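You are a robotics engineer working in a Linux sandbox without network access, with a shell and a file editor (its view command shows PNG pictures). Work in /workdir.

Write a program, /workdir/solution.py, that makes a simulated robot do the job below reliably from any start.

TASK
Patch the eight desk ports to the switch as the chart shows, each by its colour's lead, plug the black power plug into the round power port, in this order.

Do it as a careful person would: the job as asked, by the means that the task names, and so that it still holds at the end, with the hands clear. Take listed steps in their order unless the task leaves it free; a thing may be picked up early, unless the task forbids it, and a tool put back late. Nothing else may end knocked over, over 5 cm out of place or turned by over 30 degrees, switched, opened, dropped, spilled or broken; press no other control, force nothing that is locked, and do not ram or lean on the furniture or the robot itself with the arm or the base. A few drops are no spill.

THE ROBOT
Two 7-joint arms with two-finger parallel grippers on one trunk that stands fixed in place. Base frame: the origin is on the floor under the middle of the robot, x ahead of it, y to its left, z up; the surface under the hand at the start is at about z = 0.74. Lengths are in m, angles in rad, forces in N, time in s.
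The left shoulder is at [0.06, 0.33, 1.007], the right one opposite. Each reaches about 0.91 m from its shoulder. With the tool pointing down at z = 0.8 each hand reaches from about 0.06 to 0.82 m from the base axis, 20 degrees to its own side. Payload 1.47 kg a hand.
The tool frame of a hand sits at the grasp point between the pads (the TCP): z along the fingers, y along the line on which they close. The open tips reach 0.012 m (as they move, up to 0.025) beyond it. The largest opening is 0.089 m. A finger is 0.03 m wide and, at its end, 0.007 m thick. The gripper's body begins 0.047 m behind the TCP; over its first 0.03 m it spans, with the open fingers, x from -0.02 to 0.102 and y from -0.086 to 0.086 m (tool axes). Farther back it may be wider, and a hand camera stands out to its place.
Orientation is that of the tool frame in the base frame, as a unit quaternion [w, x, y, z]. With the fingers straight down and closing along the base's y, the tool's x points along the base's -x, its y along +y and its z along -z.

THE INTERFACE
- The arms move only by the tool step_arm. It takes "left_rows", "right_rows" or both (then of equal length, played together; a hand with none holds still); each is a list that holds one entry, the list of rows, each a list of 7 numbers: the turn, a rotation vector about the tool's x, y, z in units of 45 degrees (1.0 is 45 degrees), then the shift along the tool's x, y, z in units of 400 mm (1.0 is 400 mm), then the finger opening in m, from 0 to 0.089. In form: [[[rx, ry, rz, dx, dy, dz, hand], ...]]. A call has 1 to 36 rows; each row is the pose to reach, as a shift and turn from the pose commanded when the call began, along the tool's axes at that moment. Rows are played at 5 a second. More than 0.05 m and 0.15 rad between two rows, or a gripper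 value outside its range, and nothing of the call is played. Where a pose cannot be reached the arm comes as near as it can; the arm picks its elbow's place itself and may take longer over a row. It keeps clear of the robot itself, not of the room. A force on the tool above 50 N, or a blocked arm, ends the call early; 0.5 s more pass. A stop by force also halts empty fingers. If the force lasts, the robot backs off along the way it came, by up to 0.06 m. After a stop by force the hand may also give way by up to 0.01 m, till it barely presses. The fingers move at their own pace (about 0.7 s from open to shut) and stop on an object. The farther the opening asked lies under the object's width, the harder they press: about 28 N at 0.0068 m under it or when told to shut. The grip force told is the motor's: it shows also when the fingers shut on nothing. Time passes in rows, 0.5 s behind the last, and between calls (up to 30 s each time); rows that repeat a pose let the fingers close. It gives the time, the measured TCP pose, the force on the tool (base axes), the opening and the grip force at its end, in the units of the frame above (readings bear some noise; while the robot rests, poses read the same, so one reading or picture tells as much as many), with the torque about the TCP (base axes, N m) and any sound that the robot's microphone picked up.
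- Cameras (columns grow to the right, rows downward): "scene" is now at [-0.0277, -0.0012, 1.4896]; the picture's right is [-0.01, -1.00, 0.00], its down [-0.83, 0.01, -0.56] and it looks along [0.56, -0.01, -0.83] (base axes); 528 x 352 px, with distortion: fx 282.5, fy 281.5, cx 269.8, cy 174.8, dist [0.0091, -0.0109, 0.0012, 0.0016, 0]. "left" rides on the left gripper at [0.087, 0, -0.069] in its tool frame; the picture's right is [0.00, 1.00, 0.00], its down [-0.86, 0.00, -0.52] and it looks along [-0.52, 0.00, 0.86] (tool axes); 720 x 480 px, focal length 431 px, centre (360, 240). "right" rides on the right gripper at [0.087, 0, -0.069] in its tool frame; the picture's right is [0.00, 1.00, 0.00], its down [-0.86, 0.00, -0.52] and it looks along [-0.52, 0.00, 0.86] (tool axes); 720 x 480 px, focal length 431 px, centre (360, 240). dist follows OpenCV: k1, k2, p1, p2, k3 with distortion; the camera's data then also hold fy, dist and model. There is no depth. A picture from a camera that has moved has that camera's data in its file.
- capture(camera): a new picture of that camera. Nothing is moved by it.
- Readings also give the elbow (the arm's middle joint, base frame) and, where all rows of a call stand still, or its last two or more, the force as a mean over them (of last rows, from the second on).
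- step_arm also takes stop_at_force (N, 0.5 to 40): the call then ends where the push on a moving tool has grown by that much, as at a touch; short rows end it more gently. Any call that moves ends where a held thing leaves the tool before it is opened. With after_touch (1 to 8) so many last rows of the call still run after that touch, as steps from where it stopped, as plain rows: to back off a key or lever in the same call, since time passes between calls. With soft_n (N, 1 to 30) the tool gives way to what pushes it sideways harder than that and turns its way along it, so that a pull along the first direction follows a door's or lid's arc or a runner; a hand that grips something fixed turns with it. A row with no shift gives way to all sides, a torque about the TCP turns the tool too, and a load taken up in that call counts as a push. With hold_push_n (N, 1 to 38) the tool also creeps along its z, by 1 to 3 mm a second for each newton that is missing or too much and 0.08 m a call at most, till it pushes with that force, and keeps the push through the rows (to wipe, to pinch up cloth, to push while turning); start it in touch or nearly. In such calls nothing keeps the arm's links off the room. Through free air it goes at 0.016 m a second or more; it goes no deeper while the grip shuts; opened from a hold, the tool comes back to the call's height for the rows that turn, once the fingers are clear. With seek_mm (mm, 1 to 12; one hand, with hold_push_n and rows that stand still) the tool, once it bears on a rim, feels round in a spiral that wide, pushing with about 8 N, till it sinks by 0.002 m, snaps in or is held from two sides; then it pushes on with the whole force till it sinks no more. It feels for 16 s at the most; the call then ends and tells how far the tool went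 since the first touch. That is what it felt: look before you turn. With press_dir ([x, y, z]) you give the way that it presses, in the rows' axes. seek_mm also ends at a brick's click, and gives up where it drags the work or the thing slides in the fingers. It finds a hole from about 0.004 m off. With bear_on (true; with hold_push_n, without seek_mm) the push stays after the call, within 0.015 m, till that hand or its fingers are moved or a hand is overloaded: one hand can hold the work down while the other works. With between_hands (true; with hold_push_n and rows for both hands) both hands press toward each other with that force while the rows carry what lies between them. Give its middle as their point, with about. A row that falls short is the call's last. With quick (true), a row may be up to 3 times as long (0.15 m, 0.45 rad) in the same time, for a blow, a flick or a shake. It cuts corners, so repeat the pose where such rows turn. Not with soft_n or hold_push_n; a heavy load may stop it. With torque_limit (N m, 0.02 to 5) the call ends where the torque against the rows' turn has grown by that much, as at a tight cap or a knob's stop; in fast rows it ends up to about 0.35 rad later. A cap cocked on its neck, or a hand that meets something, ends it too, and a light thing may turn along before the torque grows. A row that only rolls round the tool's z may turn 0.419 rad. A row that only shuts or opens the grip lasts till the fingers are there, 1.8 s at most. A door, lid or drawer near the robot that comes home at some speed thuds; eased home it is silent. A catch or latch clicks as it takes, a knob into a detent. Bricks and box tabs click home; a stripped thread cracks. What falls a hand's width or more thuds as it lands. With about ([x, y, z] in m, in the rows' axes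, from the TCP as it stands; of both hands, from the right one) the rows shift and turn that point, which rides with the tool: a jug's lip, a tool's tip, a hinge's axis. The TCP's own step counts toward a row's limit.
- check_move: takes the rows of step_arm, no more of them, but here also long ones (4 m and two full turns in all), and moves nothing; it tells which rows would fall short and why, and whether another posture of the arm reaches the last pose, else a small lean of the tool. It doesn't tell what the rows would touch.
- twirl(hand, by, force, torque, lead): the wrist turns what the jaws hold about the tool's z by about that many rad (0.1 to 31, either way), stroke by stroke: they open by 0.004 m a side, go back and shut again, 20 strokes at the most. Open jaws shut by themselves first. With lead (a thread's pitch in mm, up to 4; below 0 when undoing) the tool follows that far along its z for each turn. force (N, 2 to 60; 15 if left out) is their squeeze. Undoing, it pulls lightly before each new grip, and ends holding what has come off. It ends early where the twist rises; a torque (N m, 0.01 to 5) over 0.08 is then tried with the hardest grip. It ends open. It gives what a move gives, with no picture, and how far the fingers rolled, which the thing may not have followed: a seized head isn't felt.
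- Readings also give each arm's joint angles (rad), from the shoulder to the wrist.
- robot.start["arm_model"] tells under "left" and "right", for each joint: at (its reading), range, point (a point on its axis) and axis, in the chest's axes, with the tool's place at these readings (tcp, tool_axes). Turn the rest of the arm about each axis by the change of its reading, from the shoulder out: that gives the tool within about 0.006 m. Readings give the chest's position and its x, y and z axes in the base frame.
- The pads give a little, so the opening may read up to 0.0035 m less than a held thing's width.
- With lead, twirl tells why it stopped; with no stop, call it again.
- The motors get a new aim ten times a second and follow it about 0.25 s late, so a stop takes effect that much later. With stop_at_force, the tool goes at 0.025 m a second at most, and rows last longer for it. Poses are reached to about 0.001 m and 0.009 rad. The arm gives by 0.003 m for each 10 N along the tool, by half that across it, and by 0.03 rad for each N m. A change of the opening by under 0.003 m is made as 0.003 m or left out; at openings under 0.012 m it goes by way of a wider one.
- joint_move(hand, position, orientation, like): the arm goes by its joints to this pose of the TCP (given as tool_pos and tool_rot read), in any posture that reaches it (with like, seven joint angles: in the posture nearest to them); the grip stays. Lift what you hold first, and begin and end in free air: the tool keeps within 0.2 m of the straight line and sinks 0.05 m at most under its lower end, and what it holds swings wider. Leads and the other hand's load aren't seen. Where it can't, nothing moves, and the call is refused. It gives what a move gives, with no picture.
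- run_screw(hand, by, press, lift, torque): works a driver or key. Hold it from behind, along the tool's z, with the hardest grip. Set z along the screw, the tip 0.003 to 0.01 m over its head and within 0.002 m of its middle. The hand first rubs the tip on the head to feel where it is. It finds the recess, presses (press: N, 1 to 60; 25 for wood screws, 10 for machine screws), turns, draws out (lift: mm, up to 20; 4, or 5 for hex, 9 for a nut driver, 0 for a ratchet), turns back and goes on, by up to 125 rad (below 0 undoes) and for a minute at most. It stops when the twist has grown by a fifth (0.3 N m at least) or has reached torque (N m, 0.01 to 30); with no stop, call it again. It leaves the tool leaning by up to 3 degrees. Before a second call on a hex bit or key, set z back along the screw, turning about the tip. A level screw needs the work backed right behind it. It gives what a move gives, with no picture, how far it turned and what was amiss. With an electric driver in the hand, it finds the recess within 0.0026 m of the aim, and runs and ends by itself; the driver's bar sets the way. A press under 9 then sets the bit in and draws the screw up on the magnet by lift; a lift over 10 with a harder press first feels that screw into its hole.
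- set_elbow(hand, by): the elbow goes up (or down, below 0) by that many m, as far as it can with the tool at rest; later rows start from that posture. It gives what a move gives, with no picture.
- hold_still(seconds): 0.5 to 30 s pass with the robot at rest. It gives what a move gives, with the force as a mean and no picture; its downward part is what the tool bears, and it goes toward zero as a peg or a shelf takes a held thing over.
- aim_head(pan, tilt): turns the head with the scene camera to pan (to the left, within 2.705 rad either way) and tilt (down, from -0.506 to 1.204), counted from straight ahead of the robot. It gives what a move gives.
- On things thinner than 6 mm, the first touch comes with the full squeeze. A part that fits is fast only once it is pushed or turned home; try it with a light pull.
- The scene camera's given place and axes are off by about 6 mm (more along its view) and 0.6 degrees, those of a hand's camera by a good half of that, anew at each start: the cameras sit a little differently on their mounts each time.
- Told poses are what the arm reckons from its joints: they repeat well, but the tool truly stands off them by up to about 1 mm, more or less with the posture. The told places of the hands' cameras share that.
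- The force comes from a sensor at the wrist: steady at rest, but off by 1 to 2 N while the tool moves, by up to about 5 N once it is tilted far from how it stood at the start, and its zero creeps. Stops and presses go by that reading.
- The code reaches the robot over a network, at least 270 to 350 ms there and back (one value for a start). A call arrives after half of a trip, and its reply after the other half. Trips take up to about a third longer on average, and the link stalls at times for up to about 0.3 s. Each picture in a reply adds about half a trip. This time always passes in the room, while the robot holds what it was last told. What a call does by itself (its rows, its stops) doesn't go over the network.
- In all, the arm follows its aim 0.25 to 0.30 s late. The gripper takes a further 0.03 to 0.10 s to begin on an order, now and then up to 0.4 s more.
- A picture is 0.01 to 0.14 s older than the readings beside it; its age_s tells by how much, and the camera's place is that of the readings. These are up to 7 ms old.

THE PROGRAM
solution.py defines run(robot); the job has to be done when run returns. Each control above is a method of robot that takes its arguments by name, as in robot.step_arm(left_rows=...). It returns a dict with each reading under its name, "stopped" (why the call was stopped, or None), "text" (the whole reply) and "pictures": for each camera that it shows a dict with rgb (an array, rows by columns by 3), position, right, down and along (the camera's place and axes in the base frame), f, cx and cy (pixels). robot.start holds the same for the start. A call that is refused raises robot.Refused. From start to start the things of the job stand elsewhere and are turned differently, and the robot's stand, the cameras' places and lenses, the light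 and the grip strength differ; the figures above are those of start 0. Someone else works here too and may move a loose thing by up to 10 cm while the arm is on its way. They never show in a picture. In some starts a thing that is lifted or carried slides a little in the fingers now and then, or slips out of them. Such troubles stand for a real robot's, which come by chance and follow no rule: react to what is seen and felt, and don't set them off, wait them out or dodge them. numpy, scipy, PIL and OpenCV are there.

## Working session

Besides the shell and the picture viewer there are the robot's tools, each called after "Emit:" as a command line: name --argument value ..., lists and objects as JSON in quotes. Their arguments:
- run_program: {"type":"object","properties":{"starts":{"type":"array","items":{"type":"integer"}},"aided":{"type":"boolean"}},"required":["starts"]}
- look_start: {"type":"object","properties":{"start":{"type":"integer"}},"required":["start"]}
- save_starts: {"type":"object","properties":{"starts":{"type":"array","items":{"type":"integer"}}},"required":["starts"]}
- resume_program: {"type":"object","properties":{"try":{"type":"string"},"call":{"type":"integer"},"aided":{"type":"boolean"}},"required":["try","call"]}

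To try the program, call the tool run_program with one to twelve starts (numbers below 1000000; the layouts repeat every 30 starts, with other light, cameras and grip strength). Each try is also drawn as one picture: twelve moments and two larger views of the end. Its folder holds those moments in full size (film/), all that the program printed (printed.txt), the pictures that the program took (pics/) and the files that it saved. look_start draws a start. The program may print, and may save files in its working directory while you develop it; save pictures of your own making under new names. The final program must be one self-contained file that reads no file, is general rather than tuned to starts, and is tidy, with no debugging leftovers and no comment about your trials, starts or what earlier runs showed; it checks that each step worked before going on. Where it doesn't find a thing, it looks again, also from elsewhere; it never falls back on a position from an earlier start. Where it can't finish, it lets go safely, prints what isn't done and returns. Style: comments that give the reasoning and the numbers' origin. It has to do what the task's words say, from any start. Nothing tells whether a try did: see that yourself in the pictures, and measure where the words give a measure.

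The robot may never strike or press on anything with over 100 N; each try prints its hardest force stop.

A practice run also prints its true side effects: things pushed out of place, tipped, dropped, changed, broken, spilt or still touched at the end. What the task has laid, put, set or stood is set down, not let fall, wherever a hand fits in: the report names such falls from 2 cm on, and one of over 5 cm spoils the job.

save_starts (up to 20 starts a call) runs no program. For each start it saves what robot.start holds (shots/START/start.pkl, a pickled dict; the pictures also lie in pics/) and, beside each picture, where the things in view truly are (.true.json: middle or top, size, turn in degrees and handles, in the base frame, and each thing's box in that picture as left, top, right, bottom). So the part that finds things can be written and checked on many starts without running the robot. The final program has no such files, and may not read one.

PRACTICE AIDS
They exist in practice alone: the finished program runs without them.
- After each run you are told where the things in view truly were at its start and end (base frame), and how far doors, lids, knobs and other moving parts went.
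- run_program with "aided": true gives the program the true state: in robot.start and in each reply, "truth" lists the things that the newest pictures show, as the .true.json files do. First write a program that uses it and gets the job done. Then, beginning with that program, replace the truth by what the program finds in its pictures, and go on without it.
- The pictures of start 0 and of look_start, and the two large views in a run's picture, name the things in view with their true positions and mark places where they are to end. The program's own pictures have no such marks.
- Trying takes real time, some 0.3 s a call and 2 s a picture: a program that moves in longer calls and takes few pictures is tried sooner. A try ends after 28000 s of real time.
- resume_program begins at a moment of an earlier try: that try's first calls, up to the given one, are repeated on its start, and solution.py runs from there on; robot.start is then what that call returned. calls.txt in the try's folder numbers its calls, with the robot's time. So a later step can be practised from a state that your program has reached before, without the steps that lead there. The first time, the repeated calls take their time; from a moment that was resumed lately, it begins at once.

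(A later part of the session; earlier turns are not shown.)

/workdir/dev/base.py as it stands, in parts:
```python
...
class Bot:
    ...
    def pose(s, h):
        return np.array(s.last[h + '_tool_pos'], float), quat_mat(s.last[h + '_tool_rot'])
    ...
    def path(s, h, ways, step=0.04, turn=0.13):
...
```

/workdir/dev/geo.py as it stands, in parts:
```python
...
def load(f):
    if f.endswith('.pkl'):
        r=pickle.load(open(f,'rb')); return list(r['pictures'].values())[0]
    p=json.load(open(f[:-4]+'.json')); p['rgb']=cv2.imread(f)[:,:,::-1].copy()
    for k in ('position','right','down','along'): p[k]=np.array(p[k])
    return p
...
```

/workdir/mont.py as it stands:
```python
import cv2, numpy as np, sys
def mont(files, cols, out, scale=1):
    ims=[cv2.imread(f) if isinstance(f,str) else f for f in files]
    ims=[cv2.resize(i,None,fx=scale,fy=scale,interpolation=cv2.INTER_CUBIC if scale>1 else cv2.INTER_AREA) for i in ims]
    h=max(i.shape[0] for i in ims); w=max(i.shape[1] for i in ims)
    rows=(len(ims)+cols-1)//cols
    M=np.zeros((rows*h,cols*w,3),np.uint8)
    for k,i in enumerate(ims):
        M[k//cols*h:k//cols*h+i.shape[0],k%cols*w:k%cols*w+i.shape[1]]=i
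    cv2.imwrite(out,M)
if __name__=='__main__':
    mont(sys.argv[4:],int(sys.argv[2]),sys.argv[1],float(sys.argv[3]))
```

View /workdir/v/a.png

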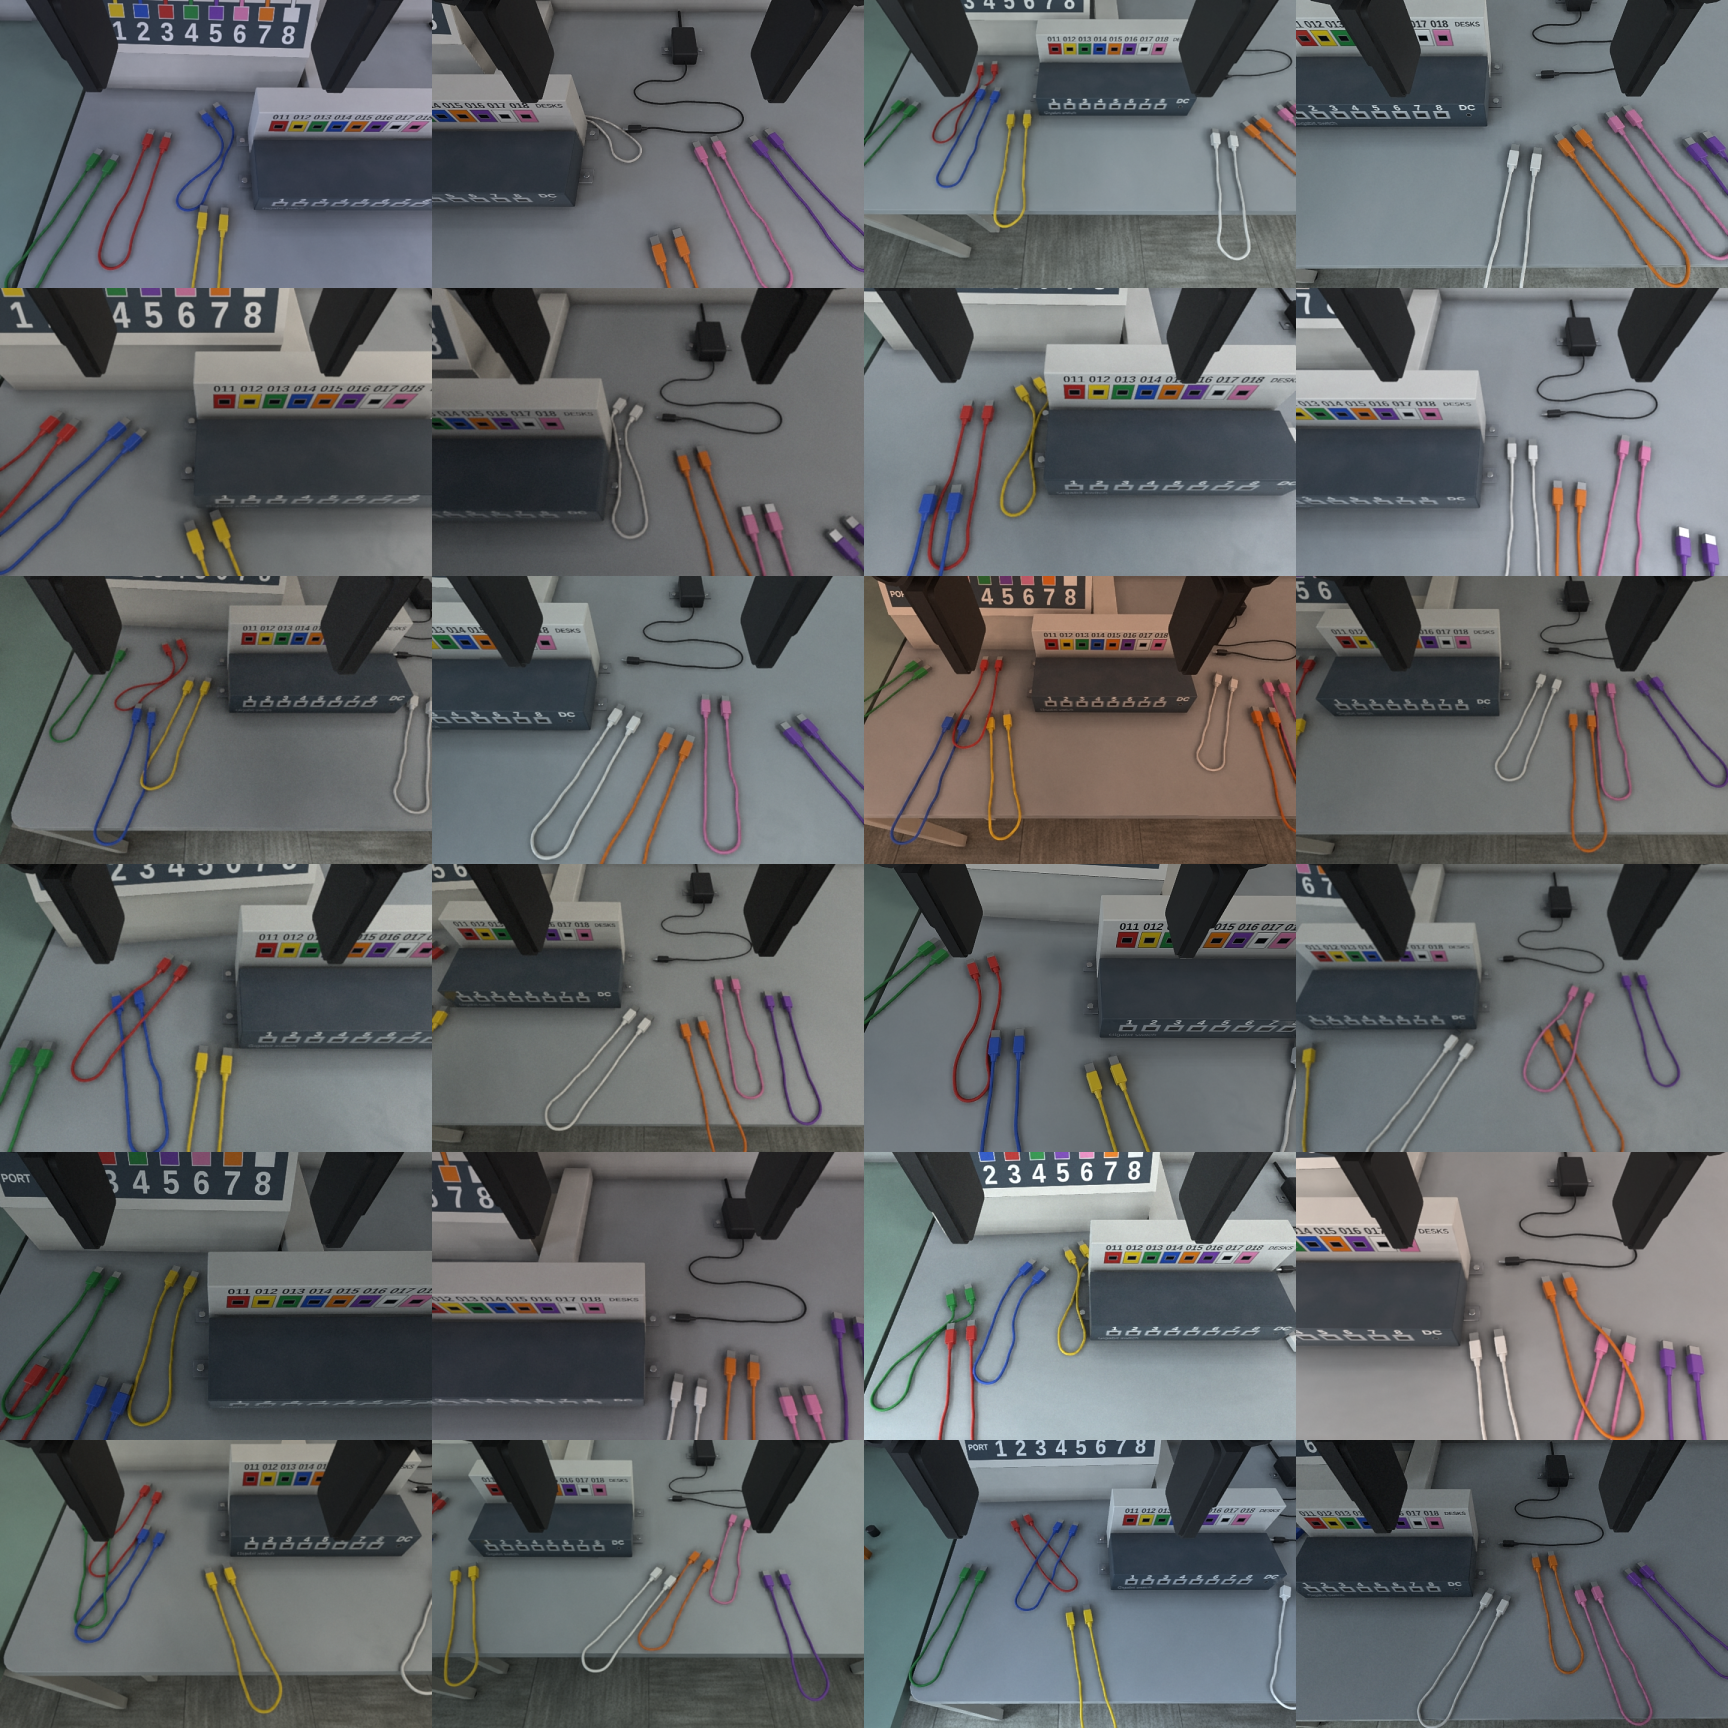

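```bash
cd /workdir; mkdir -p src; cat > src/a_head.py <<'E'
import itertools

import cv2
import numpy as np
from scipy import ndimage
from scipy.optimize import least_squares, linear_sum_assignment
from scipy.spatial.transform import Rotation

TABLE = 0.74
UP = np.array([0.0, 0.0, 1.0])

PITCH = 0.030
PORT_Y = (3.5 - np.arange(8)) * PITCH
SWITCH_Z, PANEL_X, PANEL_Z, POWER_Y = 0.032, 0.102, 0.086, -0.145
RACK_LEFT, RACK_RIGHT = 0.150, -0.170
SWITCH_TOP, PANEL_TOP, PANEL_DEPTH = 0.055, 0.120, 0.040


def rot(axis, angle):
    return Rotation.from_euler(axis, angle).as_matrix()


def unit(angle):
    return np.array([np.cos(angle), np.sin(angle), 0.0])


def wrap(angle):
    return (angle + np.pi) % (2 * np.pi) - np.pi


def grid(xs, ys, zs):
    return np.array(list(itertools.product(np.atleast_1d(xs), np.atleast_1d(ys), np.atleast_1d(zs))))


class Frame:
    def __init__(self, origin, axes):
        self.origin, self.axes = np.array(origin, float), np.array(axes, float)

    @classmethod
    def level(cls, x, y, z, yaw):
        return cls([x, y, z], rot("z", yaw))

    @property
    def yaw(self):
        return np.arctan2(self.axes[1, 0], self.axes[0, 0])

    def out(self, points):
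        return np.asarray(points) @ self.axes.T + self.origin

    def into(self, points):
        return (np.asarray(points) - self.origin) @ self.axes

    def __mul__(self, other):
        return Frame(self.out(other.origin), self.axes @ other.axes)

    def inverse(self):
        return Frame(-self.origin @ self.axes, self.axes.T)


def nudge(six):
    return Frame(six[:3], Rotation.from_rotvec(six[3:]).as_matrix())
E
cat > src/b_view.py <<'E'


class View:
    def __init__(self, picture, error=np.zeros(6), opening=None):
        self.rgb = picture["rgb"].astype(np.float32)
        axes = np.array([picture["right"], picture["down"], picture["along"]]).T
        self.told = Frame(picture["position"], Rotation.from_matrix(axes).as_matrix())
        self.pose = self.told * nudge(error)
        self.focal = np.array([picture["f"], picture.get("fy", picture["f"])])
        self.centre = np.array([picture["cx"], picture["cy"]]) - 0.5
        self.dist = picture.get("dist")
        self.log = np.log(self.rgb.mean(axis=2) + 8)
        self.free = np.ones(self.log.shape, np.float32)
        if opening is not None:
            self.mask_fingers(opening)

    def mask_fingers(self, opening):
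        for side in (-1, 1):
            inner = opening / 2 - 0.003
            corners = grid([-0.018, 0.018], side * np.array([inner, inner + 0.013]), [-0.04, tip_reach(opening) + 0.003])
            knuckle = grid([-0.018, 0.018], side * (inner + 0.035), -0.035)
            points = MOUNT.into(np.vstack([corners, knuckle]))
            hull = cv2.convexHull((points[:, :2] / points[:, 2:] * self.focal + self.centre).astype(np.int32))
            cv2.fillConvexPoly(self.free, hull, 0)
        self.free = cv2.erode(self.free, np.ones((15, 15), np.uint8))

    def project(self, points, pose=None):
        p = (pose or self.pose).into(points)
        xy = p[..., :2] / np.maximum(p[..., 2:], 1e-3)
        if self.dist is not None:
            r2 = np.minimum((xy ** 2).sum(-1, keepdims=True), 2.0)
            xy = xy * (1 + self.dist[0] * r2 + self.dist[1] * r2 ** 2)
        return xy * self.focal + self.centre

    def on_level(self, pixels, z):
        xy = (np.asarray(pixels, float) - self.centre) / self.focal
        rays = np.concatenate([xy, np.ones_like(xy[..., :1])], -1) @ self.pose.axes.T
        return self.pose.origin + rays * ((z - self.pose.origin[2]) / rays[..., 2:])


def sample(image, pixels):
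    flat = np.clip(pixels.reshape(-1, 2), -10, 1e4).astype(np.float32)
    count = len(flat)
    flat = np.vstack([flat, np.zeros((-count % 1024, 2), np.float32)]).reshape(-1, 1024, 2)
    values = cv2.remap(image, flat, None, cv2.INTER_LINEAR, borderMode=cv2.BORDER_CONSTANT)
    return values.reshape(-1, *image.shape[2:])[:count].reshape(*pixels.shape[:-1], *image.shape[2:])


def tip_reach(opening):
    return 0.025 - 0.013 * (opening / 0.089) ** 2


MOUNT = Frame([0.087, 0.0, -0.069], np.array([[0, 1, 0], [-0.8563, 0, -0.5165], [-0.5165, 0, 0.8563]]).T)
E
cat > src/c_rack.py <<'E'


def match_rack(view, points, light, xs, ys, yaws, blur):
    image = cv2.GaussianBlur(view.log, (0, 0), blur)
    shifts = grid(xs, ys, TABLE)
    best = (-1.0, None)
    for yaw in yaws:
        pixels = view.project(shifts[:, None] + points @ rot("z", yaw).T)
        seen, value = sample(view.free, pixels) > 0.99, sample(image, pixels)
        count = np.maximum(seen.sum(1, keepdims=True), 1)
        a = (value - (value * seen).sum(1, keepdims=True) / count) * seen
        b = (light - (light * seen).sum(1, keepdims=True) / count) * seen
        score = (a * b).sum(1) / np.sqrt(((a * a).sum(1) + 0.01 * count[:, 0]) * (b * b).sum(1) + 1e-9)
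        score *= np.minimum(1, seen.mean(1) / 0.8)
        k = score.argmax()
        if score[k] > best[0]:
            best = (score[k], Frame.level(*shifts[k], yaw))
    return best


def rough_rack(view):
    ys = np.linspace(RACK_RIGHT + 0.012, RACK_LEFT - 0.012, 12)
    dark = np.vstack([grid([0.012, 0.05, 0.088], ys, SWITCH_TOP), grid(0, ys, 0.012)])
    ends = [RACK_RIGHT - 0.03, RACK_LEFT + 0.03]
    light = np.vstack([grid([-0.015, -0.035], ys, 0), grid(PANEL_X + 0.015, ys, PANEL_TOP), grid(PANEL_X, ys, 0.066),
                       grid(np.linspace(0.0, 0.1, 5), ends, SWITCH_TOP)])
    level = np.r_[np.zeros(len(dark)), np.ones(len(light))]
    return match_rack(view, np.vstack([dark, light]), level, np.arange(0.35, 0.80, 0.008), np.arange(-0.45, 0.45, 0.008),
                      np.arange(-0.3, 0.31, 0.06), 1.2)


def fine_rack(view, near):
    dark, light = [], []
    for y in PORT_Y:
        dark += [grid(0, y + np.array([-0.003, 0.003]), SWITCH_Z), grid(0, y + np.array([-0.015, 0.015]), SWITCH_Z),
                 grid(0, y, SWITCH_Z - 0.014), grid(PANEL_X, y + np.array([-0.003, 0.003]), PANEL_Z)]
        light += [grid(0, y + np.array([-0.009, 0.009]), SWITCH_Z), grid(0, y, SWITCH_Z + np.array([-0.007, 0.007])),
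                  grid(PANEL_X, y, PANEL_Z - 0.02)]
    dark.append(grid(0, np.r_[PORT_Y[0] + np.array([0.021, 0.03, 0.039]), PORT_Y[7] - np.array([0.021, 0.03, 0.05])], SWITCH_Z))
    dark, light = np.vstack(dark), np.vstack(light)
    level = np.r_[np.zeros(len(dark)), np.ones(len(light))]
    for span, step, turn in ((0.036, 0.002, 0.02), (0.003, 0.0005, 0.005)):
        around = np.arange(-span, span + 1e-6, step)
        score, near = match_rack(view, np.vstack([dark, light]), level, near.origin[0] + around, near.origin[1] + around,
                                 near.yaw + turn * np.arange(-4, 5), 1.0)
    return score, near
E
cat > dev/lib.py <<'E'
import glob, pickle, json, sys, time
sys.path.insert(0,'/workdir')
from mont import mont
exec(''.join(open(f).read() for f in sorted(glob.glob('/workdir/src/*.py'))))
np.set_printoptions(precision=4,suppress=True,linewidth=160)
def loadpic(f):
    if f.endswith('.pkl'):
        return list(pickle.load(open(f,'rb'))['pictures'].values())[0]
    p=json.load(open(f[:-4]+'.json')); p['rgb']=cv2.imread(f)[:,:,::-1].copy(); return p
def start(s): return pickle.load(open(f'/workdir/shots/{s}/start.pkl','rb'))
E
python3 - <<'E'
exec(open('dev/lib.py').read())
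ms=[]
for s in range(30):
    st=start(s); t=time.time()
    for h in ('left','right'):
        q=st[h+'_tool_rot']; T=Frame(st[h+'_tool_pos'],Rotation.from_quat(q[1:]+q[:1]).as_matrix())
        m=T.inverse()*View(st['pictures'][h]).told; ms.append(np.r_[m.origin,m.axes.T.ravel()])
    sc,r=rough_rack(View(st['pictures']['scene']))
    out=f"{s} {sc:.2f} {r.origin[:2]} {r.yaw:.2f}"
    for h in ('left','right'):
        sc,f=fine_rack(View(st['pictures'][h],opening=0.089),r); out+=f" | {sc:.2f} {f.origin[:2]} {f.yaw:.3f}"
    print(out,round(time.time()-t,1))
print(np.mean(ms,0))
E
```

```text
0 0.87 [0.55  0.054] 0.06 | 0.84 [0.549 0.064] 0.010 | 0.89 [0.5485 0.0675] 0.005 0.8
1 0.76 [ 0.59  -0.018] 0.00 | 0.58 [ 0.6   -0.004] -0.010 | 0.63 [0.593  0.0165] 0.000 0.7
2 0.76 [0.542 0.062] 0.00 | 0.90 [0.549 0.065] 0.005 | 0.76 [0.5455 0.062 ] 0.000 0.7
3 0.88 [0.534 0.166] 0.00 | 0.15 [0.5405 0.1975] 0.005 | 0.85 [0.5485 0.165 ] 0.000 0.7
4 0.87 [ 0.51  -0.186] 0.00 | 0.70 [ 0.4985 -0.181 ] 0.000 | 0.55 [ 0.4945 -0.1885] 0.000 0.7
5 0.84 [0.55  0.126] 0.06 | 0.73 [0.547 0.115] 0.000 | 0.89 [0.5525 0.118 ] 0.000 0.7
6 0.89 [0.534 0.11 ] 0.00 | 0.87 [0.548  0.1195] 0.005 | 0.77 [0.5505 0.116 ] 0.010 0.7
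7 0.72 [0.59  0.118] 0.00 | 0.90 [0.5975 0.115 ] 0.000 | 0.81 [0.599 0.112] 0.000 0.7
8 0.85 [0.486 0.022] 0.00 | 0.73 [0.501  0.0225] 0.010 | 0.73 [0.4955 0.0115] -0.005 0.7
9 0.81 [0.598 0.206] 0.00 | 0.83 [0.5995 0.2165] -0.005 | 0.66 [0.6005 0.213 ] -0.005 0.7
10 0.87 [0.582 0.062] 0.00 | 0.81 [0.602 0.068] 0.015 | 0.57 [0.595 0.059] -0.010 0.7
11 0.89 [0.598 0.038] 0.00 | 0.84 [0.5965 0.065 ] 0.000 | 0.00 [ 0.559 -0.001] -0.100 0.7
12 0.85 [ 0.542 -0.01 ] 0.00 | 0.77 [ 0.546 -0.032] 0.005 | 0.56 [0.5465 0.008 ] -0.010 0.7
13 0.85 [0.454 0.07 ] 0.00 | 0.62 [0.4535 0.0705] 0.005 | 0.68 [0.449 0.063] -0.005 0.7
14 0.84 [0.454 0.166] 0.00 | 0.69 [0.4525 0.1675] 0.005 | 0.50 [0.449  0.1635] 0.000 0.7
15 0.89 [0.558 0.214] 0.00 | 0.79 [0.547 0.213] 0.000 | 0.86 [0.545  0.2165] 0.000 0.7
16 0.82 [0.446 0.086] 0.00 | 0.71 [0.447 0.072] -0.005 | 0.67 [0.452  0.0665] 0.000 0.7
17 0.88 [0.59  0.214] 0.00 | 0.78 [0.5965 0.221 ] 0.010 | 0.85 [0.6    0.2215] 0.005 0.7
18 0.85 [0.446 0.062] 0.00 | 0.79 [0.4505 0.0635] 0.000 | 0.87 [0.445 0.068] 0.015 0.7
19 0.86 [0.558 0.102] 0.00 | 0.89 [0.5455 0.1125] 0.005 | 0.68 [0.5525 0.119 ] 0.005 0.7
20 0.65 [0.558 0.11 ] 0.00 | 0.79 [0.5485 0.1185] 0.000 | 0.82 [0.549  0.1125] -0.010 0.7
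21 0.89 [0.542 0.07 ] 0.00 | 0.88 [0.55  0.056] 0.005 | 0.79 [0.55   0.0665] 0.000 0.7
22 0.87 [0.55  0.166] 0.00 | 0.72 [0.5485 0.165 ] 0.000 | 0.87 [0.552 0.164] -0.015 0.7
23 0.79 [0.598 0.134] 0.00 | 0.13 [0.6065 0.1465] 0.060 | 0.66 [0.603  0.1155] 0.000 0.7
24 0.87 [0.486 0.11 ] 0.00 | 0.75 [0.5035 0.12  ] -0.005 | 0.80 [0.495 0.113] 0.000 0.7
25 0.84 [0.59 0.11] 0.00 | 0.17 [0.598  0.1345] -0.080 | 0.80 [0.591  0.1155] 0.000 0.7
26 0.88 [0.398 0.022] 0.00 | 0.57 [0.4005 0.0145] 0.010 | 0.49 [0.402  0.0165] 0.000 0.6
27 0.90 [ 0.494 -0.002] 0.00 | 0.83 [0.5005 0.0175] 0.005 | 0.50 [0.4985 0.008 ] -0.005 0.7
28 0.87 [0.59  0.062] 0.00 | 0.66 [0.5975 0.0635] 0.005 | 0.63 [0.5995 0.0635] -0.015 0.7
29 0.88 [0.598 0.118] 0.00 | 0.75 [0.6025 0.115 ] 0.005 | 0.64 [0.5915 0.1075] 0.005 0.7
[ 0.0866  0.     -0.0686  0.0002  1.     -0.0004 -0.8559 -0.     -0.5171 -0.5171  0.0005  0.8559]
```

```bash
cd /workdir; python3 - <<'E'
import re
s=open('src/b_view.py').read()
s=s.replace("MOUNT = Frame([0.087, 0.0, -0.069], np.array([[0, 1, 0], [-0.8563, 0, -0.5165], [-0.5165, 0, 0.8563]]).T)","MOUNT = Frame([0.0866, 0.0, -0.0686], np.array([[0, 1, 0], [-0.85592, 0, -0.51711], [-0.51711, 0, 0.85592]]).T)")
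open('src/b_view.py','w').write(s)
E
cat > src/g_arm.py <<'E'


DOWN = np.diag([-1.0, 1.0, -1.0])
OPEN = 0.089


def stance(point, yaw=0.0, pitch=0.0, roll=0.0):
    return np.array([*point, yaw, pitch, roll], float)


def tool_frame(pose):
    return Frame(pose[:3], rot("z", pose[3]) @ rot("y", -pose[4]) @ rot("x", pose[5]) @ DOWN)


def pose_of(frame, near_yaw):
    yaw, lean, roll = Rotation.from_matrix(frame.axes @ DOWN).as_euler("ZYX")
    return stance(frame.origin, near_yaw + wrap(yaw - near_yaw), -lean, roll)


def shifted(pose, by):
    return pose + np.r_[by, 0, 0, 0]


class Arm:
    def __init__(self, robot, name):
        self.robot, self.name = robot, name
        self.side = 1 if name == "left" else -1
        self.shoulder = np.array([0.06, 0.33 * self.side, 1.007])
        self.reading = robot.start
        self.aim = pose_of(self.frame, 0.0)
        self.opening = min(OPEN, self.width)
        self.error = np.zeros(6)
        self.sounds = []

    @property
    def frame(self):
        w, x, y, z = self.reading[self.name + "_tool_rot"]
        return Frame(self.reading[self.name + "_tool_pos"], Rotation.from_quat([x, y, z, w]).as_matrix())

    @property
    def pose(self):
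        return pose_of(self.frame, self.aim[3])

    @property
    def width(self):
        return self.reading[self.name + "_gripper_width"]

    @property
    def force(self):
        return np.array(self.reading[self.name + "_contact_force"])

    def bearing(self, pose):
        tool = tool_frame(pose)
        arm = tool.into(self.shoulder) + [0, 0, 0.247]
        stretch = np.hypot(arm[2], np.hypot(arm[0], arm[1]) - 0.076)
        level = pose[:2] - self.shoulder[:2]
        rough = pose[3] - np.arctan2(level[1], level[0])
        turn = rough + wrap(np.arctan2(arm[1], arm[0]) - rough)
        return stretch, self.side * turn

    def reaches(self, pose):
        stretch, turn = self.bearing(pose)
        return stretch < 0.635 and -0.1 < turn < 6.2

    def rows(self, poses, opening):
        base = tool_frame(self.aim).inverse()
        moves = [base * tool_frame(p) for p in poses]
        return [[*(Rotation.from_matrix(m.axes).as_rotvec() / (np.pi / 4)).tolist(), *(m.origin / 0.4).tolist(), float(opening)]
                for m in moves]

    def play(self, poses, opening=None, **options):
        self.opening = self.opening if opening is None else opening
        for first in range(0, len(poses), 36):
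            part = poses[first:first + 36]
            self.reading = self.robot.step_arm(**{self.name + "_rows": [self.rows(part, self.opening)]}, **options)
            self.aim = part[-1]
            self.sounds.append(str(self.reading.get("heard", "")))
            trace(self)
            if self.reading["stopped"]:
                self.aim = self.pose
                return False
        return True

    def path(self, ways, step, turn=0.13):
        poses, here = [], self.aim
        for way in ways:
            count = max(1, int(np.ceil(max(np.linalg.norm(way[:3] - here[:3]) / step, np.abs(way[3:] - here[3:]).sum() / turn))))
            poses += [here + (way - here) * k / count for k in range(1, count + 1)]
            here = way
        return poses

    def move(self, *ways, step=0.04, opening=None, **options):
        self.aim = self.pose
        done = self.play(self.path(ways, step), opening, **options)
        miss = self.pose - ways[-1]
        return done and np.linalg.norm(miss[:3]) < 0.005 and np.abs(miss[3:]).max() < 0.05

    def look(self):
        return View(self.robot.capture(camera=self.name)["pictures"][self.name], self.error, self.width)


def trace(arm):  # DEBUG
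    r = arm.reading  # DEBUG
    miss = arm.pose - arm.aim  # DEBUG
    print(f"    {arm.name[0]} t={r['clock']} p={arm.pose.round(4).tolist()} miss={np.linalg.norm(miss[:3]) * 1000:.1f}/{np.abs(miss[3:]).max():.3f} F={arm.force.tolist()} w={arm.width} q={np.round(r[arm.name + '_joint angles'], 2).tolist()} {r.get('heard', '')} {r['stopped'] or ''}")  # DEBUG
E
cat > dev/c1.py <<'E'


def run(robot):
    import pickle
    arms = [Arm(robot, "left"), Arm(robot, "right")]
    score, rack = rough_rack(View(robot.start["pictures"]["scene"]))
    print(score, rack.origin)
    data = {}
    def snap(arm, name):
        p = robot.capture(camera=arm.name)["pictures"][arm.name]
        data[arm.name[0] + name] = (p, arm.width, arm.pose)
        return View(p, opening=arm.width)
    for arm in arms:
        arm.move(stance([0.36, arm.side * 0.42, 1.02], arm.side * 0.5))
    for arm in arms:
        s = arm.side
        arm.move(stance(rack.out([-0.13, s * 0.03, 0.20]), 0, 0.45))
        score, rack = fine_rack(snap(arm, "c0"), rack)
        print(score, rack.origin)
        for k, (p, yaw, pitch) in enumerate([([-0.07, 0.05, 0.12], 0, 0.6), ([-0.05, 0.06, 0.11], 0.7, 0.2), ([-0.04, 0.10, 0.11], 1.3, 0.0),
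                                             ([-0.04, 0.06, 0.055], 0, 0), ([0.06, 0.07, 0.115], 0, 0)]):
            pose = stance(rack.out([p[0], s * p[1], p[2]]), s * yaw, pitch)
            print(arm.bearing(pose))
            if arm.reaches(pose):
                if k == 4: arm.move(stance(rack.out([-0.04, s * 0.06, 0.12])))
                if k == 3: arm.move(stance(rack.out([-0.04, s * 0.06, 0.11])))
                arm.move(pose); snap(arm, "c%d" % (k + 1))
        for k, (x, y) in enumerate([(-0.04, 0.25), (-0.04, 0.42), (0.08, 0.3)]):
            p = rack.out([x, s * y, 0.2]); yaw = s * max(0, s * np.arctan2(*(p - arm.shoulder)[1::-1]) + 0.1)
            arm.move(stance(p, yaw, 0)); snap(arm, "o%d" % k)
        if s > 0:
            arm.move(stance(rack.out([-0.10, 0.22, 0.24]), max(0, np.arctan2(*(rack.out([-0.10, 0.22, 0.24]) - arm.shoulder)[1::-1]) + 0.1), 0.85)); snap(arm, "chart")
        arm.move(stance([0.36, arm.side * 0.42, 1.02], arm.side * 0.5))
    data["scene"] = (robot.capture(camera="scene")["pictures"]["scene"], None, None)
    data["rack"] = np.r_[rack.origin, rack.yaw]
    pickle.dump(data, open("data.pkl", "wb"))
E
cat src/*.py dev/c1.py > solution.py
```

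```text
(no output)
```

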